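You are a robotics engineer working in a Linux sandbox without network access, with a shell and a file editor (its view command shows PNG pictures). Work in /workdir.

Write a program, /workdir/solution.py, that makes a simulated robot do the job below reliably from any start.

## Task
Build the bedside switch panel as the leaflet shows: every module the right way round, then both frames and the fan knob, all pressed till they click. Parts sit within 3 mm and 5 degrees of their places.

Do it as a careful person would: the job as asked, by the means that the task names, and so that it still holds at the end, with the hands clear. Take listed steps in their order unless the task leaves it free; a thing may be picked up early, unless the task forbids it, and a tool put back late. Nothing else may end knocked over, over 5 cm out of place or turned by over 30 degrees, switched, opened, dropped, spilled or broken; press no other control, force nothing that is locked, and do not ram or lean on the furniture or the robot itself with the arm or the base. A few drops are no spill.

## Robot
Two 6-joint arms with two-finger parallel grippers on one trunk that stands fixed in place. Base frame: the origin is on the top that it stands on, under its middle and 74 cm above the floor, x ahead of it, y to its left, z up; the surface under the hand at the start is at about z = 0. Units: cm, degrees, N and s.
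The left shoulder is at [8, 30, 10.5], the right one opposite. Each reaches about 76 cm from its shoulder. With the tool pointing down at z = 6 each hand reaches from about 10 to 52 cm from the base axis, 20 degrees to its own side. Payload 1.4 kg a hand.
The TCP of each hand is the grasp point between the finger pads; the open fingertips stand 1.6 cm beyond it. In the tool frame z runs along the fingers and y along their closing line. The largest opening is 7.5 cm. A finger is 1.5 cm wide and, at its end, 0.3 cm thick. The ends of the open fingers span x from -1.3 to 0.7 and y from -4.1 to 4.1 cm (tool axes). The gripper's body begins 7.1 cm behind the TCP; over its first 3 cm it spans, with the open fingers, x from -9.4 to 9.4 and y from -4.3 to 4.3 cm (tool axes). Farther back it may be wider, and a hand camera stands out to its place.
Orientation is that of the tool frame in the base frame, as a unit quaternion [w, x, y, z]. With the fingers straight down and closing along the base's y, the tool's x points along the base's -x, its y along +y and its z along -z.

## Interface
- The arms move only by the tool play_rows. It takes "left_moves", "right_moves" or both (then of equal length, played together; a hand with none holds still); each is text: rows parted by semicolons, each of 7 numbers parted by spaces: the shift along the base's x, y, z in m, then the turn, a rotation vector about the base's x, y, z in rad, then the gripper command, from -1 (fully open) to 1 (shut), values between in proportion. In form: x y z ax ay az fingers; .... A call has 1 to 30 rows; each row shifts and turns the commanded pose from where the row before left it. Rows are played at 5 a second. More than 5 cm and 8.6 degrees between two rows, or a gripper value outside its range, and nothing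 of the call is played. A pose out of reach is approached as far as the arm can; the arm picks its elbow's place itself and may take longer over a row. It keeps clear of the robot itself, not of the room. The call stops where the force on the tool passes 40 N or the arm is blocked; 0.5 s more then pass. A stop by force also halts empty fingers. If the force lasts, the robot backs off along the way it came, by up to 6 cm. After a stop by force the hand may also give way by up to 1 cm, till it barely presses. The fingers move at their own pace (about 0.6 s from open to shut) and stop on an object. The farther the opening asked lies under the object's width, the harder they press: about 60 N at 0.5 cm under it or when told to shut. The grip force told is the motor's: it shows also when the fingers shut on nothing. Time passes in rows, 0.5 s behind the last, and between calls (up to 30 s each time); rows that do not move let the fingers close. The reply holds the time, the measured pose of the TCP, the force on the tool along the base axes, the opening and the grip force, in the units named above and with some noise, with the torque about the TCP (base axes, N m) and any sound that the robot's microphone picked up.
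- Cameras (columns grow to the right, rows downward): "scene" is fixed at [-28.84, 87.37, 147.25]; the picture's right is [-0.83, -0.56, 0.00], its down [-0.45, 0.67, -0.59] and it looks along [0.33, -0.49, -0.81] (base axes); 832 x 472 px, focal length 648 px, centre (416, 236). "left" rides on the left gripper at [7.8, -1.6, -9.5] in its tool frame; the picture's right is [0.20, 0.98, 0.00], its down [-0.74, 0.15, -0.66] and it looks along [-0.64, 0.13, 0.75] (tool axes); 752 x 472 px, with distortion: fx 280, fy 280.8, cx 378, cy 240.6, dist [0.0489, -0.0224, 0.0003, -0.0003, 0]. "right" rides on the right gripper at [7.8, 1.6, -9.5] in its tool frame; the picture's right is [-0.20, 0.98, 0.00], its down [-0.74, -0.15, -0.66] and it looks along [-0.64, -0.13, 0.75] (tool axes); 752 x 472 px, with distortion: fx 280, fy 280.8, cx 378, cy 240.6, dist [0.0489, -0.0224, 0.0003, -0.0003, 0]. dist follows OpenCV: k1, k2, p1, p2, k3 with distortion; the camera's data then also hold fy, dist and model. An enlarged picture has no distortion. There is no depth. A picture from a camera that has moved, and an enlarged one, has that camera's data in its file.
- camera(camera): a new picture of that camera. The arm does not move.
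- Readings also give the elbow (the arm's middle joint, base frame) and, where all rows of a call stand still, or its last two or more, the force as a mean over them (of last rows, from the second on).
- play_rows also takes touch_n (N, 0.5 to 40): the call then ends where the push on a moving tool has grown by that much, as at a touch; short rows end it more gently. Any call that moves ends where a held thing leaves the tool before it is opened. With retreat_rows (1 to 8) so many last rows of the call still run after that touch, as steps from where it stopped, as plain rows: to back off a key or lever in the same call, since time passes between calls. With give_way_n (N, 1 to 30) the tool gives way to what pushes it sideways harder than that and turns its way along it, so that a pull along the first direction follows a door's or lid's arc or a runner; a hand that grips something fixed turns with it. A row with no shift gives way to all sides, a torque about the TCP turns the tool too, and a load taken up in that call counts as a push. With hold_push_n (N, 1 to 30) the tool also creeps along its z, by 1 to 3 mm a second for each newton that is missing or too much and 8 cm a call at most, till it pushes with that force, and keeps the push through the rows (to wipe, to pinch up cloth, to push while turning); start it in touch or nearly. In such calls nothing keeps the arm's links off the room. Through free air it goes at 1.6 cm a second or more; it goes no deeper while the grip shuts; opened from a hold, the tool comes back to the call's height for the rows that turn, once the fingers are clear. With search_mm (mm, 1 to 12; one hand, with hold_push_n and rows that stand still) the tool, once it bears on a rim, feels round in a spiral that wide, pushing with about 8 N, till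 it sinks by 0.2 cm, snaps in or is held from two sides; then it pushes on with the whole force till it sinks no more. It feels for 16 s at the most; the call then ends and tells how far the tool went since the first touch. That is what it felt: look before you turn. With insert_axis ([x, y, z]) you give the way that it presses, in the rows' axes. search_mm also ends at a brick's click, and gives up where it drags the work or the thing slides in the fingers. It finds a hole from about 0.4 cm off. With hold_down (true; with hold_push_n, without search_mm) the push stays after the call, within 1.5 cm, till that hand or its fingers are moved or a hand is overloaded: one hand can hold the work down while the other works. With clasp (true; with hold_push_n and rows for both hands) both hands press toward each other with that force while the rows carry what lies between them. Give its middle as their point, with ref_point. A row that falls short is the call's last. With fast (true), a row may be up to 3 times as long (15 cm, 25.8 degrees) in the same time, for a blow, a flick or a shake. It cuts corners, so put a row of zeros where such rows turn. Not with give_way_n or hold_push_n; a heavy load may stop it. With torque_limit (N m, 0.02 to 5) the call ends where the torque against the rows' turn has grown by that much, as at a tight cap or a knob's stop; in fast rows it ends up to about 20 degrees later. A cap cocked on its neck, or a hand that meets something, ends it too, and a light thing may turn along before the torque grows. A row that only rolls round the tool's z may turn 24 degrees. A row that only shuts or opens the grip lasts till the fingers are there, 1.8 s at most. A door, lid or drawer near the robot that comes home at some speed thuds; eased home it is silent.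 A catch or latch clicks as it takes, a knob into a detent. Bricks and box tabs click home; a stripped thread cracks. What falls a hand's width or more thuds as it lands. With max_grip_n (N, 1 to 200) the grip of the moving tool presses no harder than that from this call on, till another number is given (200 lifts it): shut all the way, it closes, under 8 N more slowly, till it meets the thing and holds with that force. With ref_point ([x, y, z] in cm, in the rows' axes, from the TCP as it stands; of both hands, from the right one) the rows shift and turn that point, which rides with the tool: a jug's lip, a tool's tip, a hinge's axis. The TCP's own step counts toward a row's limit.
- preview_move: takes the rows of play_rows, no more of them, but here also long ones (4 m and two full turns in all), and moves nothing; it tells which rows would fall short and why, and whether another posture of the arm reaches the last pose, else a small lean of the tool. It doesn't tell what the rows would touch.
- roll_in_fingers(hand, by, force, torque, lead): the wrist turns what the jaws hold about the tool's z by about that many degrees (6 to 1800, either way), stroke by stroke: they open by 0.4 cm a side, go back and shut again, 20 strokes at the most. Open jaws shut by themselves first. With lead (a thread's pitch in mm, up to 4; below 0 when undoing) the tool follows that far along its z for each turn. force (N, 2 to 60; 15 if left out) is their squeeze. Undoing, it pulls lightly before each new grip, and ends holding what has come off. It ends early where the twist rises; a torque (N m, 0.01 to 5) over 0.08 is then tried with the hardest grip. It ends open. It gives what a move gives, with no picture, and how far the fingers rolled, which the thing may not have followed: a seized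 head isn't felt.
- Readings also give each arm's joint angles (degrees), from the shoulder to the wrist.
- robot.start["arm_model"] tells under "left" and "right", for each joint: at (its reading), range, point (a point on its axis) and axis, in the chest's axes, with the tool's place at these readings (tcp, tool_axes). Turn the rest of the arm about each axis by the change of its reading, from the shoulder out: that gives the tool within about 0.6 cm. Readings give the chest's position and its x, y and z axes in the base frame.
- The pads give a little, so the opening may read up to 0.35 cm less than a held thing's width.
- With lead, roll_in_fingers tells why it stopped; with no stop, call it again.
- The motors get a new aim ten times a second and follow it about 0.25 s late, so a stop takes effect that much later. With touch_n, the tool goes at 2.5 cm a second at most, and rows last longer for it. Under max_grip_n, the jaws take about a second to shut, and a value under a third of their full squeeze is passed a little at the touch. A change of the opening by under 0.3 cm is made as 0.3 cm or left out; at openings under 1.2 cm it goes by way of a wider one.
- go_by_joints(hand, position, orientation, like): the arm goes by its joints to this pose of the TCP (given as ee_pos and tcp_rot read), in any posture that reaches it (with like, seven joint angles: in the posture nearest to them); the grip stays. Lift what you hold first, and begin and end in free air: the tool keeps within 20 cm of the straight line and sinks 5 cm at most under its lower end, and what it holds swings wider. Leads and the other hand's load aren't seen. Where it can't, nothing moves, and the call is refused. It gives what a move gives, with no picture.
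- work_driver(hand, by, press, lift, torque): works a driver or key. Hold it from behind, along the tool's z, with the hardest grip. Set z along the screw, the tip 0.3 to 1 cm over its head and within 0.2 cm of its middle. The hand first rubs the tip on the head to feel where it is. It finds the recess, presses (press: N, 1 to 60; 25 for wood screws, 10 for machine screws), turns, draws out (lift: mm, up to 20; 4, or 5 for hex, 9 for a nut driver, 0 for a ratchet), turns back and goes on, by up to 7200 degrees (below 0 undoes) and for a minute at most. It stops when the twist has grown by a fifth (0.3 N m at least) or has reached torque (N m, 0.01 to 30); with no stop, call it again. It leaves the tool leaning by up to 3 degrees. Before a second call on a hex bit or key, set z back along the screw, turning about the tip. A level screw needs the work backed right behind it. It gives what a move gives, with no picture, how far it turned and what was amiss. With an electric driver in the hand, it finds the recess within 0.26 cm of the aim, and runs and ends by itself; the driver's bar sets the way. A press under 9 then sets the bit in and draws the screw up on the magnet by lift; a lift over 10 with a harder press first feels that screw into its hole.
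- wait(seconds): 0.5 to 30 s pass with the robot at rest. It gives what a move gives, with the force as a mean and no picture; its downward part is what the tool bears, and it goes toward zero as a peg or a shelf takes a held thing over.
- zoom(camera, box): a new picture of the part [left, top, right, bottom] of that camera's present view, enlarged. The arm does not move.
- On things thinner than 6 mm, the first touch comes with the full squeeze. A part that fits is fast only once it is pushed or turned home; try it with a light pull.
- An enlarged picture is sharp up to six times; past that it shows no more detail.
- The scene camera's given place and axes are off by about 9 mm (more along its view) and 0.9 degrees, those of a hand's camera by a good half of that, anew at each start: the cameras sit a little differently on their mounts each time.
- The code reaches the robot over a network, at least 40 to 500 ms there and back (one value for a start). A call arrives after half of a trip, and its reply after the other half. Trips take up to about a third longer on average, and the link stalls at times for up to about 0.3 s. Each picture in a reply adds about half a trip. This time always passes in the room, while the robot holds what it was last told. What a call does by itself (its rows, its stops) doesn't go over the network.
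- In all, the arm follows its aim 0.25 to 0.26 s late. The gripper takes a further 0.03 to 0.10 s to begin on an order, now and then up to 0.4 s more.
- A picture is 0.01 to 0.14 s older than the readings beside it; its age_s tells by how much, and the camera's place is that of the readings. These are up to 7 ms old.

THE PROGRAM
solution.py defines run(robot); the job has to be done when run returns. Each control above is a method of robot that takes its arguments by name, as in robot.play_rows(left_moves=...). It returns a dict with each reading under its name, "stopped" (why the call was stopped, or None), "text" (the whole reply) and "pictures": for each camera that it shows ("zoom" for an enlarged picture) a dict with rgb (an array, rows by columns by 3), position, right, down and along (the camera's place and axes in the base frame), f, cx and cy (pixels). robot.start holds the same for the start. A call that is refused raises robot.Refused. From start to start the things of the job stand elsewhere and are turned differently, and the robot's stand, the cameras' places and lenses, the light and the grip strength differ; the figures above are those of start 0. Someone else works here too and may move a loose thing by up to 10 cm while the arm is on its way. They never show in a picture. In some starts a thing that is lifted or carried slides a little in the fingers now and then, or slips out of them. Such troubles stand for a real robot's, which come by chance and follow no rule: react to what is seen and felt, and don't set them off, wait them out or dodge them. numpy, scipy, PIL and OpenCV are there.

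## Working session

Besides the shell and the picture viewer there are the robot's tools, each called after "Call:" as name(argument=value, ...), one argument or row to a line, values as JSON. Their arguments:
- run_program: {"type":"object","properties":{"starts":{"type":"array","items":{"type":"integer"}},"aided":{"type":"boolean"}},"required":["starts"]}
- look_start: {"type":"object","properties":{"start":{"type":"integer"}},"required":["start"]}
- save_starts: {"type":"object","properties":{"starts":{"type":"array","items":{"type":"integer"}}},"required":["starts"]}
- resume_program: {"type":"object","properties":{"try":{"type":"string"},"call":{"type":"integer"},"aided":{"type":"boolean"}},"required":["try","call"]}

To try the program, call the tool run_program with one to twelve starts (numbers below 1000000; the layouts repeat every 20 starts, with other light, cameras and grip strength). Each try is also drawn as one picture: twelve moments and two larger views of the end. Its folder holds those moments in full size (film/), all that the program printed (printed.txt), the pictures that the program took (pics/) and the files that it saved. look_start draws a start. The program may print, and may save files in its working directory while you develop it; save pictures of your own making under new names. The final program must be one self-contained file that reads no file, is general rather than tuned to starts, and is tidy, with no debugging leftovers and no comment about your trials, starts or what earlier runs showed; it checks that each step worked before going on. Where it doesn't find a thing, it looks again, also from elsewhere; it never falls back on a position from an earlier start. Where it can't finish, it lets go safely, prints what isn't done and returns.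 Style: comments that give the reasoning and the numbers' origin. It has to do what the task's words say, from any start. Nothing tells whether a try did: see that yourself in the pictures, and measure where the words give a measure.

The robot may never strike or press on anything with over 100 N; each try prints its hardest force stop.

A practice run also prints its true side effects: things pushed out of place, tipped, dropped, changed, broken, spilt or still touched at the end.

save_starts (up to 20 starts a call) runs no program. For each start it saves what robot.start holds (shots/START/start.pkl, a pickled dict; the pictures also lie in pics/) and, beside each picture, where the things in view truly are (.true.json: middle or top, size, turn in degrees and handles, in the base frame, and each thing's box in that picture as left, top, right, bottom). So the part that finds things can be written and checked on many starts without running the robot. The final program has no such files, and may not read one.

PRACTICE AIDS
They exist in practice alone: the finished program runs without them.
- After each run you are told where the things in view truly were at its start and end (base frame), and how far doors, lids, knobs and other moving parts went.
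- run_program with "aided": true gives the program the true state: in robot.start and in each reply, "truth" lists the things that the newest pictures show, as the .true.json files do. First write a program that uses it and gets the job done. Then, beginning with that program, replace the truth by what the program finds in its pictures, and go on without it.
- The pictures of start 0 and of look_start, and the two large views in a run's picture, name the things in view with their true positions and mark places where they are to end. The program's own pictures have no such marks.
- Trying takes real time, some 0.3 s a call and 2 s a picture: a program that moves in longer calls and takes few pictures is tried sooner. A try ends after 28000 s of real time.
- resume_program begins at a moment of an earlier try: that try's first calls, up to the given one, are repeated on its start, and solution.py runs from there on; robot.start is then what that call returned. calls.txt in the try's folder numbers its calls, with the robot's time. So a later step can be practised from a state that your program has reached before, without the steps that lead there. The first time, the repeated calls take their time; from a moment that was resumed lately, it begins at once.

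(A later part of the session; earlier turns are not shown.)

```bash
cd /workdir && cat src/p6*.py
```

```text
# ---------------------------------------------------------------- keeping clear of things

def hand_points(opening):
    """Points on the hand in the tool's axes: those near the fingertips, and the rest.

    The outline is measured in pictures that one hand took of the other.
    """
    def slices(depths, count):
        outer = np.interp(depths, FINGER_OUTLINE[:4, Z], FINGER_OUTLINE[:4, Y])
        rear = np.interp(depths, (-5.3, -4.3, -2.6, TIP), (-9.5, -6.5, -4.6, -0.6))
        points = [(x, y, z) for z, thick, back in zip(depths, outer, rear)
                  for x in np.linspace(back, 0.6, count) for y in (0, thick)]
        return np.concatenate(both_fingers(np.array(points), opening))

    across = np.linspace(-4.3, 4.3, 7)
    rail = [(x, y, -6.3) for x in np.linspace(-9.6, 0.7, 6) for y in across] + [(-9.6, y, -8.8) for y in across]
    motor = [(x, 0, z) for x in (-7.2, -1.6) for z in (-11, -13.5, -16)]
    camera = [(x, y, z) for x, z in ((8.9, -9.3), (10.2, -10.9), (8.2, -12.6)) for y in (-2.9, -1.6, -0.3)]
    return slices([TIP, 0.9, 0.2, -0.5, -1.2, -1.9], 3), np.r_[slices([-3.0, -4.3, -5.3], 5), rail, motor], np.array(camera)


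def room_from_robot(hand, q):
    """How far the hand stays out of the zones that the robot keeps it from, at joint angles as read.

    The zones are capsules (two ends and a radius) fitted to what preview_move refuses, with a cm to spare.
    """
    shoulder, elbow, pitch, roll, tool = (T.astype(np.float32) for T in links(hand, q))
    body = np.concatenate(both_fingers(np.array([(0, 0, TIP), (-4.6, 0.6, -2.6), (-9.6, 1.3, -6.3), (-4.5, 1.3, -6.3),
                                                 (0.7, 1.3, -6.3), (-9.6, -2.0, -7.5)]), 6.0))
    camera = hand_points(0)[2][1::3] * [1, SIDE[hand], 1]
    points = np.concatenate([apply(tool, np.r_[body, camera].astype(np.float32)),
                             np.stack([pitch, roll], -3)[..., :3, 3]], -2)
    slim = np.r_[np.zeros(len(body)), np.full(len(camera), 2.4), 0, 0]
    capsules = [(shoulder[..., None, :3, 3], elbow[..., None, :3, 3], 7.6), ((-3.6, 0, 0), (-3.6, 0, 60), 11.5)]
    capsules += [((6, y, 0), (6, y, 10.5), 8.0) for y in (30, -30)] + [((6, y - 7, 0), (6, y + 7, 0), 8.0) for y in (30, -30)]
    room = np.inf
    for a, b, radius in capsules:
        offset, axis = points - np.float32(a), np.float32(b) - np.float32(a)
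        along = np.clip((offset * axis).sum(-1) / (axis ** 2).sum(-1), 0, 1)[..., None]
        room = np.minimum(room, (np.linalg.norm(offset - along * axis, axis=-1) + slim).min(-1) - radius)
    return room


class Ground:
    """How high everything on the table stands, as maps that are grown by three margins."""

    CELL, CORNER, SIZE = 0.2, np.array([-15.0, -66.0]), (450, 660)
    # Beside and above things: for the fingertips, which go by a close look; for the rest of the hand;
    # and for the wrist and forearm, which are taken as points on their axes.
    MARGINS = ((0.2, 0.1), (0.6, 0.5), (4.6, 4.6))

    def __init__(self, things):
        x, y = np.indices(self.SIZE) * self.CELL + self.CORNER[:, None, None]
        heights = np.zeros(self.SIZE, np.float32)
        # The robot's own mast and arm bases, as the scene camera shows them.
        heights[(abs(x - 6) < 4) & (abs(abs(y) - 30) < 10.5)] = 1
        heights[np.hypot(x - 6, abs(y) - 30) < 6] = 13
        heights[np.hypot(x + 3.6, y) < 7] = 60
        boards = [thing.middle for thing in things if thing.shape is BOARD]
        # The leaflet stands behind the boards and leans away at 54 degrees; a wall runs along their right.
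        foot = min((middle[X] for middle in boards), default=24.0) + 14.5
        heights = np.maximum(heights, 1.4 * (x - foot), dtype=np.float32)
        heights[y < min((middle[Y] for middle in boards), default=-15.0) - 36] = 60
        for thing in things:
            for corners in apply(thing.T, thing.shape.corners).reshape(-1, 8, 3):
                cover = np.zeros(self.SIZE, np.uint8)
                cv2.fillConvexPoly(cover, cv2.convexHull(np.stack(self.cells(corners)[::-1], 1)), 1)
                heights[cover > 0] = np.maximum(heights[cover > 0], corners[:, Z].max())
        self.heights = heights
        self.maps = [cv2.dilate(heights, cv2.getStructuringElement(cv2.MORPH_ELLIPSE, (2 * round(beside / self.CELL) + 1,) * 2))
                     + above for beside, above in self.MARGINS]

    def cells(self, points):
        return tuple(np.clip((points[..., k] - self.CORNER[k]) / self.CELL + 0.5, 0, self.SIZE[k] - 1).astype(np.int32)
                     for k in (X, Y))

    def room(self, points, margin):
        """How far the lowest of the points stays over the map, for each set of points."""
        return (points[..., Z] - self.maps[margin][self.cells(points)]).min(-1)

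    def room_for_hand(self, hand, T, opening):
        tips, body, camera = hand_points(opening)
        body = np.r_[body, camera * [1, SIDE[hand], 1]]
        _, elbow, pitch, roll, _ = (link[..., :3, 3] for link in links(hand, inverse(hand, T)))
        arm = np.stack([elbow, (elbow + pitch) / 2, pitch, (pitch + roll) / 2, roll], -2)
        T = T.astype(np.float32)
        tips, body = apply(T, tips.astype(np.float32)), apply(T, body.astype(np.float32))
        across = (body[..., Y] * SIDE[hand]).min(-1) + 25  # beyond that the other arm waits
        return np.min([self.room(tips, 0), self.room(body, 1), self.room(arm, 2), across], axis=0)


# ---------------------------------------------------------------- moving an arm

class Link:
    """The robot, its latest readings, and the sounds heard so far."""

    def __init__(self, robot):
        self.robot, self.reading, self.sounds = robot, robot.start, ""

    def play(self, hand, rows, **options):
        """Plays rows in as many calls as they take. Tells why it was stopped, if it was."""
        for first in range(0, len(rows), 30):
            text = "; ".join(" ".join(f"{value:.5f}" for value in row) for row in rows[first:first + 30])
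            self.reading = self.robot.play_rows(**{hand + "_moves": text}, **options)
            self.sounds += str(self.reading.get("heard") or "")
            if self.reading["stopped"]:
                break
        return self.reading["stopped"]

    def latched(self):
        """Whether a latch took since the sounds were last cleared, and has not let go again."""
        return max(self.sounds.rfind("snap"), self.sounds.rfind("click")) > self.sounds.rfind("pop")


class Arm:
    """One arm, moved in true poses of its tool."""

    TOUCH = 10  # N; the joints' friction alone changes the force read by up to about 8

    def __init__(self, link, hand):
        self.link, self.hand = link, hand
        self.grip, self.barred = -1.0, []
        self.part, self.hold, self.width = None, None, None  # what it holds, its pose from the tool, its width
        told = View(link.reading["pictures"][hand], hand, FULL_OPENING).told
        self.calibration = Calibration(hand, self.read, inv(self.read) @ told)

    def reading(self, name):
        return self.link.reading[f"{self.hand}_{name}"]

    @property
    def read(self):
        w, *xyz = self.reading("tcp_rot")
        return pose(Rotation.from_quat([*xyz, w]).as_matrix(), self.reading("ee_pos"))

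    @property
    def T(self):
        return self.calibration.true(self.read)

    @property
    def opening(self):
        return self.reading("grip_width")

    @property
    def holds(self):
        """Whether the fingers are as far apart as the part is wide; the pads give up to 0.35 cm."""
        return self.part is not None and -0.45 < self.opening - self.width < 0.3

    def set_opening(self, opening):
        """From the next rows on; 0 shuts the fingers with their whole force."""
        self.grip = 1 - 2 * min(opening, FULL_OPENING) / FULL_OPENING

    def rows(self, stops, step=4.5, aim=None):
        """Rows that lead by the joints through the stops (joint angles).

        Unless the present aim is given they count from the reading, so what the arm trails by stays as it is.
        """
        stops = np.array([inverse(self.hand, self.read) if aim is None else aim, *stops])
        fine = np.concatenate([np.linspace(a, b, int(4 * abs(b - a).max()) + 2) for a, b in zip(stops, stops[1:])])
        distance, angle = apart(forward(self.hand, fine[:-1]), forward(self.hand, fine[1:]))
        progress = np.r_[0, np.cumsum(np.maximum(distance / step, angle / 8.0))]  # under 8.6 degrees a row
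        marks = np.linspace(0, progress[-1], int(progress[-1]) + 2)
        poses = forward(self.hand, np.stack([np.interp(marks, progress, joint) for joint in fine.T], -1))
        turns = Rotation.from_matrix(poses[1:, :3, :3] @ np.swapaxes(poses[:-1, :3, :3], 1, 2)).as_rotvec()
        return [[*(way / 100), *turn, self.grip] for way, turn in zip(np.diff(poses[:, :3, 3], axis=0), turns)]

    def still(self, count):
        return [[0.0] * 6 + [self.grip]] * count

    def play(self, rows, **options):
        return self.link.play(self.hand, rows, **options)

    def line(self, *goals, step=2.5):
        """Rows for straight lines through true poses."""
        stops = []
        for A, B in zip((self.T, *goals), goals):
            way = gap(A, B)
            stops += [A @ nudge(way * part) for part in np.linspace(0, 1, int(np.linalg.norm(way[:3])) + 2)[1:]]
        return self.rows(np.clip(self.calibration.joints(np.array(stops)), LOWEST, HIGHEST), step)

    def route(self, goal, ground):
        """Stops that lead to a true pose, the shoulder or the elbow lifting the hand over things on its way."""
        ends = self.calibration.joints(np.array([self.T, goal]))
        opening = max(self.opening, FULL_OPENING * (1 - self.grip) / 2)
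        lifts = [(0, 0), (3, 0), (6, 0), (0, 8), (10, 0), (16, 0), (0, 18), (14, 14)]
        best = np.inf, None
        for pair in sorted(itertools.product(lifts, repeat=2), key=np.sum):
            lifted = np.clip(ends - np.pad(pair, ((0, 0), (1, 3))), LOWEST, HIGHEST)
            q = np.r_[np.linspace(*lifted, 30), np.linspace(ends, lifted, 4)[1:3].reshape(-1, 6)]
            T = self.calibration.true(forward(self.hand, q))
            room = np.minimum(ground.room_for_hand(self.hand, T, opening), room_from_robot(self.hand, q) + 0.5)
            if self.part:
                room = np.minimum(room, ground.room(apply(T @ self.hold, self.part.shape.points), 1))
            lack = np.square(np.maximum(0.5 - room, 0)).sum()  # the arm cuts corners by about 0.5 cm
            best = min(best, (lack, [*lifted, ends[1]]), key=lambda option: option[0])
            if lack == 0:
                break
        return np.clip(best[1], LOWEST, HIGHEST)

    def travel(self, goal, ground):
        """Goes to a true pose. Tells whether it got there."""
        for _ in range(2):
            before = inverse(self.hand, self.read)
            stops = self.route(goal, ground)
            if self.play(self.rows(stops)):
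                # It goes back a little of the way that it came, so as not to start from against something.
                here = inverse(self.hand, self.read)
                back = (before if abs(here - before).max() < abs(stops[0] - before).max() + 1 else stops[0]) - here
                self.play(self.rows([here + back * min(1, 12 / (abs(back).max() + 1e-6))]))
                break
            distance, angle = apart(self.read, forward(self.hand, stops[-1]))
            if distance < 0.8 and angle < 4:
                return True
        self.bar(goal)
        return False

    def bar(self, T):
        """Notes a true pose that did not work out, so that the next plan tries another."""
        self.barred.append(self.calibration.rough_joints(T))

    def rise(self, height, pause=0):
        """Goes straight up, after some rows for the fingers. An aim that lay too deep takes a second go."""
        goal = shift(z=height) @ self.T
        self.play(self.still(pause) + self.line(goal))
        for _ in range(2):
            if goal[Z, 3] - self.T[Z, 3] > 0.6:
                self.play(self.line(goal))

    def lower(self, goal):
        """Feels its way down to a true pose, and rests there without pressing. Gives the height still left."""
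        for _ in range(4):
            before = self.T[Z, 3]
            stopped = self.play(self.line(goal, step=0.5), touch_n=self.TOUCH)
            left = self.T[Z, 3] - goal[Z, 3]
            if not stopped and left > 0.4:  # it bears on something, too lightly for a stop
                self.play([[0, 0, (left - 0.2) / 100, 0, 0, 0, self.grip]])
            # Friction may pass for a touch; what stops the tool twice at one height is real.
            if not stopped or left < 0.6 or before - self.T[Z, 3] < 0.2:
                break
        return left

    def downward(self):
        """Straight down, in the axes that the robot takes for true."""
        return self.read[:3, :3] @ self.T[:3, :3].T @ -UP

    def press(self, goal, entry, aside):
        """Brings a part down from just over its entry, and presses it ever harder till its latch takes.

        The joints are springs, so a force is set by how far each joint's aim lies off. Aimed like that the
        tool stays straight; simply aimed deeper it would tip, and lever the part out of its latch.
        """
        def height():
            return self.T[Z, 3] - goal[Z, 3]

        def push(offset, force):
            nonlocal aim
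            if aim is not None:
                q = self.calibration.joints(shift(*offset) @ goal)
                q += give(self.hand, q, force * self.downward())
                aim = None if self.play(self.rows([q], 0.6, aim)) else q  # a stop eases off by itself

        aim = inverse(self.hand, self.read)
        if height() > entry - 0.7:
            push((entry - 1.1) * UP, 0)
        if height() < entry - 0.45:  # it is not on the rim
            # Caps stand closer together than their bodies fit the slots, so a cap keeps to the free side.
            push(0.15 * aside - 0.2 * UP, 0)
            for force in range(8, 33, 4):
                before, was_latched = height(), self.link.latched()
                push(0.1 * aside + before * UP, force)
                # Modules snap in at 9 to 15 N. Short of its seat, more force would not help a part.
                stuck = force >= 16 and height() > 0.45 and before - height() < 0.15
                if stuck or self.link.latched() and (force >= 16 or not was_latched) or not self.holds:
                    break
        # A latch lets go if the part is lifted by 0.15 cm, so some of the push stays till the fingers open.
        push(height() * UP, 2.5 * self.link.latched())
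        return height()

    def regrip(self, higher):
        """Takes a part that stands in its seat anew, a little higher up."""
        place = self.T @ self.hold
        self.set_opening(self.width + 0.6)
        self.play(self.still(2) + self.line(shift(z=higher) @ self.T))
        self.set_opening(0)
        self.play(self.still(2))
        self.hold = inv(self.T) @ place

    def feel_for_hole(self):
        """Lets the robot search round the spot. Tells whether the part sank or caught."""
        return bool(self.play(self.still(5), hold_push_n=10, search_mm=4, insert_axis=self.downward().tolist()))

    def look(self):
        """The whole picture of the hand's camera, as it comes."""
        return View(self.link.robot.camera(camera=self.hand)["pictures"][self.hand], self.hand, self.opening)

    def look_at(self, points):
        """A calibrated picture, enlarged as far as keeps the points in it."""
        wide = View(self.link.robot.start["pictures"][self.hand], self.hand, self.opening)
        wide.T = self.T @ self.calibration.seat
        pixels, full = wide.project(points), np.array(wide.rgb.shape[1::-1])
        low, high = np.clip([pixels.min(0), pixels.max(0)], 0, full)
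        size = full * np.clip(((high - low) / full).max(), 0.3, 1.0)
        corner = np.clip((low + high - size) / 2, 0, full - size)
        frame = [int(value) for value in (*corner, *(corner + size))]
        picture = self.link.robot.zoom(camera=self.hand, box=frame)["pictures"]["zoom"]
        return self.calibration.prepare(View(picture, self.hand, self.opening))
```

```bash
cd /workdir && cat src/p8*.py; cat dev/rec.py dev/hooks.py
```

```text
# ---------------------------------------------------------------- the job

# Where the left tool goes to look round (x, y, yaw, lean), about as high as its wrist lets it look down.
# Between them these views show every spot of its half of the table at least twice, and the panel thrice.
LOOKOUTS = [(30, 32, -60, 5), (34, 23, -45, 5), (34, 11, -45, 10), (30, 8, -105, 10), (26, 8, -90, 5),
            (18, 14, -15, 5), (22, 11, 15, 5), (28, 32, 45, 5), (28, 38, 60, 5)]
WAITING = (24, 35, 0, 5)

# Every part's seat on the panel, in the leaflet's order; a cap ends on the rim, a frame on the panel.
SEATS = [(kind, shift(u * PITCH, v * ROW, RIM + CAP_HEIGHT + 0.03)) for kind, u, v, _ in SLOTS]
SEATS += [("frame", shift(0, v * ROW, FRAME_HEIGHT + 0.04)) for v in (1, -1)] + [("knob", shift(0, ROW, 3.1))]
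ENTRY = {"frame": 1.4, "knob": 1.1}  # how high over its seat a part begins to go in; a module, by its body
CLOSE_REACHES = (0.6, 0.4, 0.25, 0.15, 0.1)


def lookout(hand, x, y, yaw, lean):
    return tool_pose((x, y * SIDE[hand], 17), yaw * SIDE[hand], lean)


def around(shape, T, margin):
    """Points that frame a shape with a margin, for an enlarged picture."""
    return (apply(T, shape.corners)[:, None] + margin * np.r_[np.eye(3)[:2], -np.eye(3)[:2]]).reshape(-1, 3)


class Job:
    def __init__(self, robot):
        self.link = Link(robot)
        self.arms = {hand: Arm(self.link, hand) for hand in SIDE}
        self.working = None  # the arm that is not waiting at its side
        self.panel, self.boards, self.parts, self.refuted = None, {}, [], []
        self.fitted, self.open_seats = [], list(SEATS)

    # ------------------------------------------------------------ knowing where things are

    @property
    def bases(self):
        return [self.panel, *self.boards.values()]

    def others(self, part=None):
        """All things that stand on the table, but for one."""
        held = [arm.part for arm in self.arms.values()]
        return [thing for thing in self.bases + self.parts if thing is not part and thing not in held]

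    def missing(self):
        names = [kind for kind, _ in self.open_seats]
        for part in self.parts:
            names.remove(part.kind)
        return names

    def first_survey(self):
        """Looks round with both hands, and calibrates them on what they see. Tells whether that worked."""
        views = []
        for hand, arm in self.arms.items():
            for place in LOOKOUTS:
                arm.play(arm.rows([inverse(hand, lookout(hand, *place))]))
                views.append(arm.look())
            arm.play(arm.rows([inverse(hand, lookout(hand, *WAITING))]))
        landmarks = calibrate({hand: arm.calibration for hand, arm in self.arms.items()}, views)
        if landmarks:
            self.panel, *boards = landmarks
            self.boards = dict(zip(SIDE, boards))
            self.add_parts(views, SIDE, False)
        return bool(landmarks)

    def survey(self, hands, fallen=False):
        """Looks round anew on the sides of these hands, as something is not where it was."""
        views = []
        for arm in sorted((self.arms[hand] for hand in hands), key=lambda arm: arm is not self.working):
            self.use(arm)
            if not arm.part:
                arm.set_opening(FULL_OPENING)
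            ground = Ground(self.others())
            for place in LOOKOUTS:
                arm.travel(lookout(arm.hand, *place), ground)
                views.append(arm.calibration.prepare(arm.look()))
        area = self.panel.T[:2, 3] - 15, self.panel.T[:2, 3] + 15
        yaws = heading(self.panel.T[:3, X]) + np.arange(-60, 61, 3.0)
        poses = search(PANEL, shift(z=PANEL_TOP), views, area, yaws, 0.25, 8) + [self.panel.T]
        found = best_fit(self.panel.shape, poses, near(views, self.panel.middle), [], (0.8, 0.5, 0.3, 0.2), (0.6, 0.1, 0.3, 2))
        if found.score > 0.35:
            self.panel.T = level(found.T, PANEL_TOP)
        self.boards.update({hand: find_board(views, hand, self.panel) for hand in hands})
        self.add_parts(views, hands, fallen)

    def add_parts(self, views, hands, fallen):
        """Puts what the views show of the hands' sides in the place of what was known of them."""
        held = [arm.part for arm in self.arms.values()]
        self.parts = [part for part in self.parts if part in held or all(part.middle[Y] * SIDE[hand] < -3 for hand in hands)]
        for all_ways in (False, True)[:1 + fallen]:
            self.parts += find_parts(views, hands, self.missing(), self.others(), self.bases, all_ways, self.refuted)

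    def survey_near(self, point, fallen=False):
        """A thing is moved by 10 cm at the most, so from further out it stays on its side."""
        self.survey([hand for hand in SIDE if point[Y] * SIDE[hand] > -10], fallen)

    def find_again(self, part, view):
        """Fits a loose part in a close view. Tells whether it is still there."""
        others = self.others(part)
        found = Fit(part.T)
        for x, y in ((0, 0), (0.6, 0), (-0.6, 0), (0, 0.6), (0, -0.6)):
            if found.score < 0.7:
                tried = refit(part.shape, shift(x, y) @ part.T, [view], others, self.bases, CLOSE_REACHES, 0.4, 3)
                found = max(found, tried, key=lambda option: option.score * (option.count > 20))
        there = Thing(part.shape, found.T)
        self.note("again", view, part.kind, found, part.T)
        if found.score < 0.5 or colour_misfits(there, [part.kind], [view], others)[0] > 7:
            self.refuted.append(part)
            return False
        part.T = found.T
        read_mark(part, [view], others)
        return True

    def find_in_hand(self, arm, view):
        """Measures how the part sits in the fingers. Their pads leave it free to slide and tip in their plane."""
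        def tried(x, z, lean, slide, tip):
            hold = shift(x, 0, TIP + z) @ spin(Y, lean) @ shift(z=-TIP) @ arm.hold
            axes = np.kron(np.eye(2), hold[:3, :3])
            slack = axes.T @ np.diag(np.square([slide, 0.1, slide, 0.4, tip, 0.4])) @ axes
            return fit(arm.part.shape, arm.T @ hold, [view], [], CLOSE_REACHES, slack)

        found = tried(0, 0, 0, 0.25, 0.6)
        # A dark foot before a dark slot may pass for a tipped one, so a slip has to fit clearly better.
        if found.score < 0.8:
            slips = [tried(x, z, lean, 0.5, 6) for x, z in ((0, 0), (0.5, 0), (-0.5, 0), (0, 0.5)) for lean in (0, -12, 12)]
            slipped = max(slips, key=lambda option: option.score)
            if slipped.score > found.score + 0.08:
                found = slipped
        self.note("hand", view, arm.part.kind, found, arm.T @ arm.hold)
        if found.score > 0.45:
            arm.hold = inv(arm.T) @ found.T
        arm.part.T = arm.T @ arm.hold

    def find_panel_again(self, arm, view):
        """The panel's pose as this view has it, or None if it is not where it was."""
        def tried(step):
            T = self.panel.T @ shift(step * PITCH)
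            return fit(self.panel.shape, T, [view], [arm.part], CLOSE_REACHES, slack_of(T, 0.4, 0.2, 0.5, 1))

        # Moved by just a pitch it would still fit in part, so these places are tried too.
        found, *shifted = map(tried, (0, -1, 1))
        self.note("panel", view, "panel", found, self.panel.T, [round(other.score, 2) for other in shifted])
        if found.score < 0.55 or found.count < 30 or found.score < max(other.score for other in shifted) - 0.03:
            return None
        self.panel.T = level(found.T, PANEL_TOP)
        return found.T

    def note(self, *args):
        pass

    # ------------------------------------------------------------ handling a part

    def use(self, arm):
        """Only one arm works at a time; the other one waits at its side."""
        if self.working not in (None, arm):
            self.working.travel(lookout(self.working.hand, *WAITING), Ground(self.others()))
        self.working = arm

    def let_go(self, arm):
        if arm.part:
            arm.part.T = arm.T @ arm.hold
        arm.part = None
        arm.set_opening(max(arm.opening, arm.width) + PLAY)
        arm.rise(HOVER, pause=3)

    def lost(self, arm):
        """Tells whether the part has left the fingers, and then looks for it."""
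        if arm.holds:
            return False
        self.parts.remove(arm.part)
        self.let_go(arm)
        self.survey(SIDE, fallen=True)
        return True

    def take(self, part, step):
        """Takes a part up. Tells whether the hand holds it; if not, what is known has been renewed."""
        arm, planned = step.arm, part.T
        self.use(arm)
        arm.set_opening(step.width + PLAY)
        if not arm.travel(shift(z=HOVER) @ part.T @ step.grasp, Ground(self.others())):
            return False
        if not self.find_again(part, arm.look_at(around(part.shape, part.T, 2.0))):
            self.survey_near(part.middle, fallen=True)
            return False
        distance, angle = apart(planned, part.T)
        if distance > 1.0 or angle > 8:  # moved, or the other way round: that needs a new plan
            return False
        goal = part.T @ step.grasp
        arm.play(arm.line(shift(z=HOVER - 1) @ goal))
        if arm.lower(goal) < 0.4:
            # The closing pads centre the part and square it; the rest of the tool's error stays in the hold.
            arm.part, arm.width = part, step.width
            arm.hold = inv(step.grasp @ nudge(gap(goal, arm.T) * [1, 0, 1, 0, 1, 0]))
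            arm.set_opening(0)
            arm.play(arm.still(2))
            if arm.holds:
                arm.rise(HOVER)
                return not self.lost(arm)
        arm.width = step.width
        arm.bar(goal)
        self.let_go(arm)
        self.survey_near(part.middle, fallen=True)
        return False

    def put_down(self, arm, place):
        """Puts the part down on a free place. Tells whether the hand is empty now."""
        part, goal = arm.part, place @ inv(arm.hold)
        arrived = arm.travel(shift(z=HOVER) @ goal, Ground(self.others()))
        if self.lost(arm):
            return True
        if not arrived:
            return False
        self.find_in_hand(arm, arm.look_at(around(part.shape, arm.T @ arm.hold, 2.0)))
        goal = place @ inv(arm.hold)
        # Aimed 0.5 cm too deep, so that it surely stands; something is in the way if it stops as much too high.
        if arm.lower(shift(z=-0.5) @ goal) < 1.1:
            self.let_go(arm)
            part.T = shift(z=place[Z, 3] - part.T[Z, 3]) @ part.T
            return True
        arm.bar(goal)
        arm.rise(HOVER - 1)
        self.survey_near(place[:3, 3])
        return self.lost(arm)

    def put_aside(self, arm):
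        """Empties the hand, on any free place that it reaches."""
        for _ in range(3):
            arm.part.T = arm.T @ arm.hold
            grasps = Grasps([(inv(arm.hold), arm.width, 0, False)])
            step = plan_aside([arm], Ground(self.others()), arm.part, grasps, True, self.panel.middle)
            if step is None or self.put_down(arm, step.place):
                break
        if arm.part:
            arm.lower(shift(z=-20) @ arm.T)
            self.let_go(arm)

    def put_in(self, arm, seat):
        """Presses the part into its seat on the panel. Tells whether it clicked; the hand ends empty."""
        part = arm.part
        for _ in range(5):
            arrived = arm.travel(shift(z=HOVER) @ self.panel.T @ seat @ inv(arm.hold), Ground(self.others()))
            if self.lost(arm):
                return False
            view = arm.look_at(np.r_[around(part.shape, arm.T @ arm.hold, 1.0), around(part.shape, self.panel.T @ seat, 4.0)])
            self.find_in_hand(arm, view)
            read_mark(part, [view], [])
            if not arrived or apart(part.T, self.panel.T @ seat)[1] > 30:
                break
            panel = self.find_panel_again(arm, view)
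            if panel is None:
                self.survey([arm.hand])
                continue
            if leeway(arm.calibration.joints(panel @ seat @ inv(arm.hold))) < 0:
                break
            if self.guide_in(arm, panel @ seat, panel[:3, X] * self.free_side(seat)):
                self.let_go(arm)
                part.T = self.panel.T @ seat
                return self.link.latched()  # if it came loose again, it stands in its seat to be taken anew
            arm.rise((panel @ seat)[Z, 3] + HOVER - (arm.T @ arm.hold)[Z, 3])
        if not self.lost(arm):
            self.put_aside(arm)
        return False

    def free_side(self, seat):
        """Which way along the row a module has no neighbour yet, if it has one on the other side."""
        sides = [np.sign(seat[X, 3] - other[X, 3]) for _, other in self.fitted
                 if np.array_equal(seat[1:, 3], other[1:, 3]) and abs(seat[X, 3] - other[X, 3]) < 1.6 * PITCH]
        return np.sum(sides)

    def guide_in(self, arm, place, aside):
        """Lowers the part to its place and presses it. Tells whether its latch took."""
        entry = ENTRY.get(arm.part.kind, MODULE_HEIGHT - CAP_HEIGHT)
        goal = place @ inv(arm.hold)
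        # The joints trail their aims by a millimetre or two. Coming down in stages, each stage makes good
        # what the last one fell short by.
        self.link.sounds = ""
        for over in (1.0, 0.6, 0.4, 0.3):
            arm.play(arm.line(shift(z=entry + over) @ goal))
            self.note("off", gap(place, arm.T @ arm.hold))
            if over < 1 and np.hypot(*gap(place, arm.T @ arm.hold)[:2]) < 0.07:
                break
        regripped = False
        for _ in range(4):
            height = arm.press(place @ inv(arm.hold), entry, aside)
            self.note("off", gap(place, arm.T @ arm.hold))
            if self.link.latched() or not arm.holds:
                break
            if height > 0.45:
                if not arm.feel_for_hole():
                    break
            elif regripped:
                break
            else:  # down, yet no click: the fingertips may bear on the panel
                arm.regrip(0.2)
                regripped = True
        return self.link.latched()

    # ------------------------------------------------------------ the leaflet's steps

    def next_step(self, kind, seat):
        """The part of this kind that is easiest to bring to the seat, and the first step for it."""
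        arms = list(self.arms.values())
        turns = (0,) if KINDS[kind].marks else KINDS[kind].turns
        goals = self.panel.T @ seat @ spin(Z, np.array(turns, float))
        parts = [part for part in self.parts if part.kind == kind]
        for all_ways, tight in ((False, False), (True, False), (True, True)):
            steps = [(part, plan(arms, Ground(self.others(part)), part, goals, all_ways, tight)) for part in parts]
            steps = [(part, step) for part, step in steps if step]
            if steps:
                return min(steps, key=lambda option: option[1].cost)
            # Where no finger gets round a part just because of its neighbours, the nearest makes way.
            pairs = [(np.linalg.norm(part.middle - other.middle) - other.shape.radius, part, other)
                     for part in parts if all_ways and plan(arms, Ground(self.bases), part, goals, all_ways, tight)
                     for other in self.parts if other is not part]
            for distance, part, other in sorted(pairs, key=lambda pair: pair[0]):
                ground = Ground(self.others(other))
                step = plan_aside(arms, ground, other, grasps_of(other.shape, True), False, part.middle)
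                if step and distance < 6:
                    return other, step
        return None, None

    def install(self, kind, seat):
        """Brings a part of this kind to its seat. Tells whether it clicked in."""
        searches = 0
        for _ in range(14):
            part, step = self.next_step(kind, seat)
            self.note("step", kind, part, step)
            if step is None:
                searches += 1
                if searches > 2:
                    break
                self.survey(SIDE, fallen=True)
            elif self.take(part, step):
                if not step.last:
                    if not self.put_down(step.arm, step.place):
                        self.put_aside(step.arm)
                elif self.put_in(step.arm, inv(self.panel.T) @ step.place):
                    self.parts.remove(part)
                    self.fitted.append((part.shape, seat))
                    self.panel.shape = panel_shape(self.fitted)
                    return True
        return False

    def build(self):
        if not any(self.first_survey() for _ in range(3)):
            return
        while self.open_seats and self.install(*self.open_seats[0]):
            self.open_seats.pop(0)

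    def clear_hands(self):
        if self.working:
            if self.working.part:
                self.put_aside(self.working)
            self.use(None)


def run(robot):
    job = Job(robot)
    try:
        job.build()
    except robot.Refused as refusal:
        print("A call was refused:", refusal)
    job.clear_hands()
    if job.open_seats:
        print("Not fitted:", ", ".join(kind for kind, _ in job.open_seats))
    else:
        print("All modules, both frames and the knob clicked in.")


# ---- dev only
import pickle, time, traceback, os
np.set_printoptions(precision=2, suppress=True, linewidth=200)
LOG = []; T0 = time.time(); LIMIT = 80 * 60
_out = open("dev.txt", "w", buffering=1); _print = print
def print(*a, **k): _print(*a, file=_out)
def _light(r):
    r = {k: v for k, v in r.items() if k != "text" or "heard" in r}
    if r.get("pictures"): r["pictures"] = {c: {k: v for k, v in p.items() if k != "rgb"} for c, p in r["pictures"].items()}
    return r
class Rec:
    def __init__(self, robot):
        self._r, self.start, self.n, self.truth, self.tag = robot, robot.start, 0, robot.start.get("truth"), ""
        self.Refused = robot.Refused
        self.last = robot.start
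        self.loud = False
    def __getattr__(self, name):
        f = getattr(self._r, name)
        def call(**kw):
            if time.time() - T0 > LIMIT: raise TimeoutError('dev limit')
            r = f(**kw); self.n += 1
            if r.get("truth"): self.truth = r["truth"]
            if "left_ee_pos" in r: self.last = r
            opts = " ".join("%s=%s" % (k[:5], v if not k.endswith("moves") else v.count(";") + 1) for k, v in kw.items() if k != "insert_axis")
            LOG.append(dict(n=self.n, name=name, kw=kw, tag=self.tag, reply=_light(r), read=_light(self.last)))
            if name not in ("camera", "zoom"):
                h = "left" if "left_moves" in kw or kw.get("hand") == "left" else "right"
                extra = {k: v for k, v in r.items() if k not in self.start and k not in ("text", "stopped", "truth") and not k.startswith(("stop", "left joints", "right joints", "left_mean", "right_mean"))}
                if self.loud or r["stopped"] or extra:
                    print("    #%d t%.0f" % (self.n, r["time"]), opts, "p", r[h + "_ee_pos"], "F", r[h + "_wrist_force"], "w", r[h + "_grip_width"], r[h + "_grip_force"], (r["stopped"] or "").replace("stopped in ", "").replace(" hand", "")[:60], " ".join("%s: %s" % (k[-20:], str(v)[:70]) for k, v in extra.items()))
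            return r
        return call

def _note(self, what, *a):
    R = self.link.robot
    if what in ("again", "hand", "panel"):
        view, kind, found, before, *more = a
        print("  #%d %s %.2f %d" % (R.n, what, found.score, found.count), gap(before, found.T), *[np.array(m) for m in more])
        LOG[-1].setdefault("things", []).append((kind, found.T)); LOG[-1]["view"] = view.T
        LOG[-1].setdefault("before", []).append(before); LOG[-1]["fitted"] = len(self.fitted)
    elif what == "off":
        print("  off", a[0], self.link.sounds)
    elif what == "step":
        kind, part, step = a
        ln = lambda T: round(np.degrees(np.arctan2(-T[2, 0], -T[2, 2])))
        if step is None: print("STEP", kind, "none"); return
        print("STEP #%d t%.0f" % (R.n, self.link.reading["time"]), kind, "(%s)" % part.kind, step.arm.hand, "IN" if step.last else "via", ln(part.T @ step.grasp), ln(step.place @ step.grasp), "w%.1f" % step.width, "sure" if part.sure else "?", part.middle, step.place[:3, 3], "c%.1f" % step.cost, flush=True)
        STATES[R.n] = dump_state(self)
Job.note = _note
STATES = {}
def dump_state(job):
    return dict(cal={h: (a.calibration.start, a.calibration.told_seat, a.calibration.finger_seat, a.calibration.errors.copy(), (a.calibration.white, a.calibration.blur), a.grip, a.width) for h, a in job.arms.items()},
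                working=job.working and job.working.hand, panel=job.panel.T, boards={h: b.T for h, b in job.boards.items()},
                parts=[(p.kind, p.T, p.sure) for p in job.parts], done=len(job.fitted))
def load_state(job, S):
    for h, a in job.arms.items():
        start, told, seat, errors, white, a.grip, a.width = S["cal"][h]
        c = a.calibration = Calibration(h, start, told); c.finger_seat, (c.white, c.blur) = seat, white; c.set_errors(errors)
    job.working = job.arms.get(S["working"])
    job.fitted = [(KINDS[k].shape, s) for k, s in SEATS[:S["done"]]]; job.open_seats = SEATS[S["done"]:]
    job.panel = Thing(panel_shape(job.fitted), S["panel"], "panel"); job.boards = {h: Thing(BOARD, T, "board") for h, T in S["boards"].items()}
    job.parts = []
    for k, T, sure in S["parts"]:
        p = Thing(KINDS[k].shape, T, k); p.sure = sure; job.parts.append(p)
_add = Job.add_parts
def _add_parts(self, views, hands, fallen):
    t0 = time.process_time(); _add(self, views, hands, fallen)
    print("SURVEY #%d" % self.link.robot.n, list(hands), fallen, "%.0fs" % (time.process_time() - t0), "panel", self.panel.T[:2, 3], round(heading(self.panel.T[:3, 0]), 1), "missing", self.missing())
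    print("   ", " ".join("%s%.2f(%.0f,%.0f,t%.0f)" % (p.kind[:2], getattr(p, "merit", 0), *p.middle[:2], np.degrees(np.arccos(min(1, p.T[2, 2])))) for p in self.parts))
    pics = [e for e in LOG if e["name"] == "camera" and e["kw"]["camera"] != "scene"][-len(views):]
    for e, v in zip(pics, views): e["view"] = v.T; e["tag"] = "survey"; e["things"] = [(p.kind, p.T) for p in self.parts] + [("panel", self.panel.T)]; e["fitted"] = len(self.fitted)
Job.add_parts = _add_parts
_cal = calibrate
def calibrate(c, v):
    r = _cal(c, v)
    m, ag = getattr(calibrate, "info", ([], []))
    print("CALIB", r is not None, len(m), [ag.count(h) for h in SIDE], np.sort(m)[::-1][:4])
    return r
_run = run
def run(robot):
    R = Rec(robot)
    try:
        _run(R)
    except Exception:
        traceback.print_exc(file=_out); _print("CRASH")
    print("CPU %.0f real %.0f" % (time.process_time(), time.time() - T0))
    pickle.dump(dict(log=LOG, start=R.start, states=STATES), open("log.pkl", "wb"))
```

```bash
cd /workdir && cat tmp/E.py tmp/e2.py tmp/mkset.py tmp/L.py tmp/hold.py tmp/ins.py; nproc; free -g
```

```text
exec(open('/workdir/tmp/hold.py').read().split("if __name__")[0])
from PIL import Image
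NAME={'regulator':'fan reg','knob':'fan knob','frame':'cover'}
def mkview(o):
    C=cals(o['S'])[o['h']];C.white,C.blur=o['S']['cal'][o['h']][4]
    pic=dict(o['pic']);pic['rgb']=np.array(Image.open(pic['file']).convert('RGB'))
    return C.prepare(View(pic,o['h'],o['w'])),C
def truth_of(o,kind,m):
    return min([t for t in o['truth'] if NAME.get(kind,kind) in t['name']],key=lambda t:np.linalg.norm(m-t['centre']),default=None)
def hand_set(f='tmp/set16.pkl'):
    out=[]
    for o in pickle.load(open(f,'rb')):
        if not o['held'] or len(o['things'])<2: continue
        kind=o['things'][0][0];sh=KINDS[kind].shape;B=o['before'][0];t=truth_of(o,kind,apply(B,sh.middle[None])[0]);P=truth_of(o,'panel',B[:3,3])
        if t is None or P is None or t['tilt']>20: continue
        v,C=mkview(o);o.update(view=v,tool=C.true(o['read']),kind=kind,shape=sh,t=t,P=shift(*P['centre'][:2],4)@spin(Z,P['yaw']));out.append(o)
    return out
def rel_err(o,T,panel=None):
    panel=o['things'][1][1] if panel is None else panel
    m=apply(inv(panel)@T,o['shape'].middle[None])[0];tm=apply(inv(o['P']),np.array([o['t']['centre']]))[0]
    return np.r_[m-tm,np.degrees(np.arccos(min(1,T[2,2])))-o['t']['tilt']]
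exec(open('/workdir/tmp/E.py').read())
O=[]
for o in pickle.load(open('tmp/set16.pkl','rb')):
    if o['held'] or len(o['things'])>1: continue
    kind=o['things'][0][0];sh=KINDS[kind].shape;B=o['before'][0];m=apply(B,sh.middle[None])[0];t=truth_of(o,kind,m)
    if t is None or np.linalg.norm(m-t['centre'])>1.5: continue
    S=o['S'];bases=[Thing(panel_shape([(KINDS[k].shape,s) for k,s in SEATS[:S['done']]]),S['panel'])]+[Thing(BOARD,T) for T in S['boards'].values()]
    parts=[Thing(KINDS[k].shape,T) for k,T,_ in S['parts']];parts=[p for p in parts if np.linalg.norm(p.middle-m)>1]
    v,C=mkview(o);o.update(view=v,kind=kind,shape=sh,t=t,bases=bases,others=bases+parts);O.append(o)
print(len(O))
def err(o,T): return np.r_[apply(T,o['shape'].middle[None])[0]-o['t']['centre'],np.degrees(np.arccos(min(1,T[2,2])))-o['t']['tilt']]
def report(name,Ts,show=True):
    E=np.array([err(o,T) for o,T in zip(O,Ts)]);b=(abs(E[:,:3]).max(1)>0.55)|(abs(E[:,3])>3)
    print(name,'mean',E[~b].mean(0),'sd',E[~b].std(0),'bad',b.sum())
    if show: print('   ',' '.join('%s#%d:%s%s'%(o['run'][9:],o['n'],o['kind'][:3],str(e.round(1).tolist()).replace(' ','')) for o,e,x in zip(O,E,b) if x))
def flat(o,up,offs):
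    B=o['before'][0]
    return [fit(o['shape'],shift(*d)@B,[o['view']],o['others'],CLOSE_REACHES,slack_of(B,0.4,up,0.5,3)) for d in offs]
OFF=[(0,0,0),(.5,0,0),(-.5,0,0),(0,.5,0),(0,-.5,0),(0,0,.4),(0,0,-.4)]
if __name__=='__main__':
    report('old',[o['things'][0][1] for o in O])
    for WIDE in (0,0.1):
        for up in (0.1,0.25):
            R=[flat(o,up,OFF) for o in O]
            report('wide %s up %s ev'%(WIDE,up),[max(r,key=lambda f:f.evidence).T for r in R]);print('   scores',np.percentile([max(r,key=lambda f:f.evidence).score for r in R],[0,2,5,25,50]))
# test set of close looks (views prepared), from runs
exec(open('/workdir/tmp/hold.py').read().split("if __name__")[0])
SH={'socket':SOCKET,'regulator':REGULATOR,'frame':FRAME,'knob':KNOB,'panel':PANEL}
out=[]
for run in sys.argv[2:]:
    D=loadrun(run);S=D['states'][min(D['states'])];nf=0
    for e in D['log']:
        th=e.get('things',[])
        if e['name']!='zoom' or not th or e['n']>700: continue
        P=[t for t in e['reply']['truth'] if 'panel' in t['name']]
        if P and P[0]['tilt']>0: continue
        if th[0][0]=='frame':
            nf+=1
            if nf>4: break
        h=e['kw']['camera'];p=e['reply']['pictures']['zoom']
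        St=D['states'][max(k for k in D['states'] if k<e['n'])]
        out.append(dict(run=run,n=e['n'],h=h,pic=dict(p),w=e['read'][h+'_grip_width'],held=e['read'][h+'_grip_force']>20,things=th,before=e['before'],fitted=e['fitted'],truth=e['reply']['truth'],S=St,read=read_pose(e['read'],h)))
pickle.dump(out,open(sys.argv[1],'wb'));print(len(out))
import glob,pickle,time,sys,os
for _f in sorted(glob.glob('/workdir/src/p[0-9]*.py')): exec(compile(open(_f).read(),_f,'exec'))
sys.path.insert(0,'/workdir/tmp')
from sheet import sheet
np.set_printoptions(precision=2, suppress=True, linewidth=200)
def draw(view,things,im=None,col=(0,255,0),z=1,others=None):
    if im is None: im=cv2.resize((255*(view.rgb/255.)**0.7).astype('u1'),None,fx=z,fy=z,interpolation=cv2.INTER_CUBIC)
    for t in things:
        i=edges_in_sight(view,t,[o for o in (things if others is None else others) if o is not t])
        for p in (view.project(apply(t.T,t.shape.points[i]))+.5)*z: cv2.circle(im,(int(p[0]),int(p[1])),1,col,-1)
    return im
STARTS=(0,1,3,7,9,10,13,14,15,16,17,18)
def load(s,run='010'): return pickle.load(open(f'/workdir/runs/{run}_start{s}/log.pkl','rb'))
def read_pose(r,h):
    q=r[h+'_tcp_rot'];return pose(Rotation.from_quat([*q[1:],q[0]]).as_matrix(),r[h+'_ee_pos'])
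def mkviews(L,tags=('survey',)):
    V=[]
    for e in L:
        if e['tag'] in tags:
            v=View(e['pic'],e['cam'],e['read'][e['cam']+'_grip_width']);v.truth=e['truth'];v.tag=e['tag'];v.read=e['read'];V.append(v)
    return V
def mkcal(L):
    return {h:Calibration(h,tool_pose((39.8,29.7*SIDE[h],11.5),0),inv(read_pose(e['read'],h))@View(e['pic'],h,0).told) for h in SIDE for e in [[e for e in L if e['cam']==h][0]]}
def setup(s,tags=('survey',)):
    L=load(s);V=mkviews(L,tags);C,M=pickle.load(open('/workdir/tmp/cal.pkl','rb'))[s]
    cal=mkcal(L)
    for h in SIDE: cal[h].finger_seat=C[h][0];cal[h].set_errors(C[h][1])
    for h in SIDE: cal[h].find_tone([v for v in mkviews(L) if v.hand==h])
    for v in V: v.white=cal[v.hand].white;v.mask_fingers(cal[v.hand].seat);v.T=cal[v.hand].camera(v.told)
    return V,cal,[Thing(sh,T,k) for sh,T,k in zip((PANEL,BOARD,BOARD),M,('panel','board','board'))]
def use(n): exec(open(f'/workdir/tmp/{n}.py').read().split('\nif __name__')[0],globals())

def loadrun(run):
    from PIL import Image
    D=pickle.load(open(f'/workdir/runs/{run}/log.pkl','rb'))
    class P(dict):
        def __missing__(s,k):
            if k=='rgb': return np.array(Image.open(s['file']).convert('RGB'))
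            raise KeyError(k)
    files={}
    for f in sorted(glob.glob(f'/workdir/runs/{run}/pics/*.png'),key=lambda f:int(os.path.basename(f).split('_')[0])):
        n,c=os.path.basename(f)[:-4].split('_')
        if int(n)>0: files.setdefault(c,[]).append(f)
    for e in D['log']:
        for c,p in list((e['reply'].get('pictures') or {}).items()):
            e['reply']['pictures'][c]=P(p,file=files[c].pop(0))
    assert not any(files.values()),{c:len(f) for c,f in files.items()}
    return D
exec(open('/workdir/tmp/L.py').read())
import re
def cals(S):
    C={}
    for h in SIDE:
        start,told,seat,errors,*_=S['cal'][h];c=Calibration(h,start,told);c.finger_seat=seat;c.set_errors(errors);C[h]=c
    return C
if __name__=='__main__':
  rows=[]
  for run in sys.argv[1:]:
    D=pickle.load(open(f'/workdir/runs/{run}/log.pkl','rb'));L={e['n']:e for e in D['log']}
    st=[re.match(r'STEP #(\d+) t(\d+) (\w+) \((\w+)\) (\w+) (IN|via) (\S+) (\S+)',l) for l in open(f'/workdir/runs/{run}/dev.txt') if l.startswith('STEP #')]
    for m,nx in zip(st,[int(m[1]) for m in st[1:]]+[max(L)]):
        if m[6]!='IN' or m[3]=='frame': continue
        h=m[5];C=cals(D['states'][int(m[1])])[h]
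        for n in range(int(m[1])+1,nx+1):
            e=L[n];th=e.get('things',[])
            if len(th)==2 and th[1][0]=='panel' and e['name']=='zoom':
                T=e['view']@inv(C.seat);G=inv(th[0][1])@T
                tips=apply(G,np.array([(0.58,0,1.5),(-0.6,0,1.5)]))
                F=max([L[k]['reply'][h+'_wrist_force'][2] for k in range(n,min(n+22,nx)) if L[k]['name']=='play_rows'],default=0)
                rows.append((tips[:,2].min(),run[9:],m[1],m[3],h[0],m[8],tips[:,0].mean(),np.degrees(np.arctan2(G[0,2],-G[2,2])),F));break
  for r in sorted(rows)[:45]: print('%.2f %s #%s %s %s lean %s x %.2f  %.1f  F%.0f'%r)
  print(np.percentile([r[0] for r in rows],[5,25,50,75,95,100]),np.percentile([r[6] for r in rows],[0,5,50,95,100]))
# one line per guide_in
import sys,re
for run in sys.argv[1:]:
    L=open(f'/workdir/runs/{run}/dev.txt').read().split('\n');out=None
    for l in L+['STEP']:
        if l.startswith('STEP'):
            if out: print(run[4:],out)
            out=None
            m=re.match(r'STEP #(\d+) t(\d+) (\w+) \((\w+)\) (\w+) (IN|via) (\S+) (\S+)',l)
            if m and m[6]=='IN': out='#%s %s %s %s'%(m[1],m[3][:3],m[5][0],m[8])
        elif out:
            if re.match(r'  #\d+ panel',l): out+=' |P'+l.split()[2][1:]
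            elif l.startswith('SURVEY'): out+=' SURV'
            elif l.startswith('  off'):
                v=[float(x) for x in l[l.index('[')+1:l.index(']')].split()]
                out+=' %.1f'%v[2] if v[2]>1.3 else ' (%.1f)'%v[2]
            elif l.startswith('    #'):
                if 'searc' in l: out+=' S'
                if 'blocked' in l: out+=' BLK'
                if 'heard' in l:
                    F=re.search(r'F \[(.*?)\]',l)[1].split(',')[2];out+=' %s@%.0f'%(l.split('heard: ')[1].split(':')[0][:12].replace(' ',''),float(F))
2
               total        used        free      shared  buff/cache   available
Mem:               3           0           3           0           0           3
Swap:              0           0           0
```

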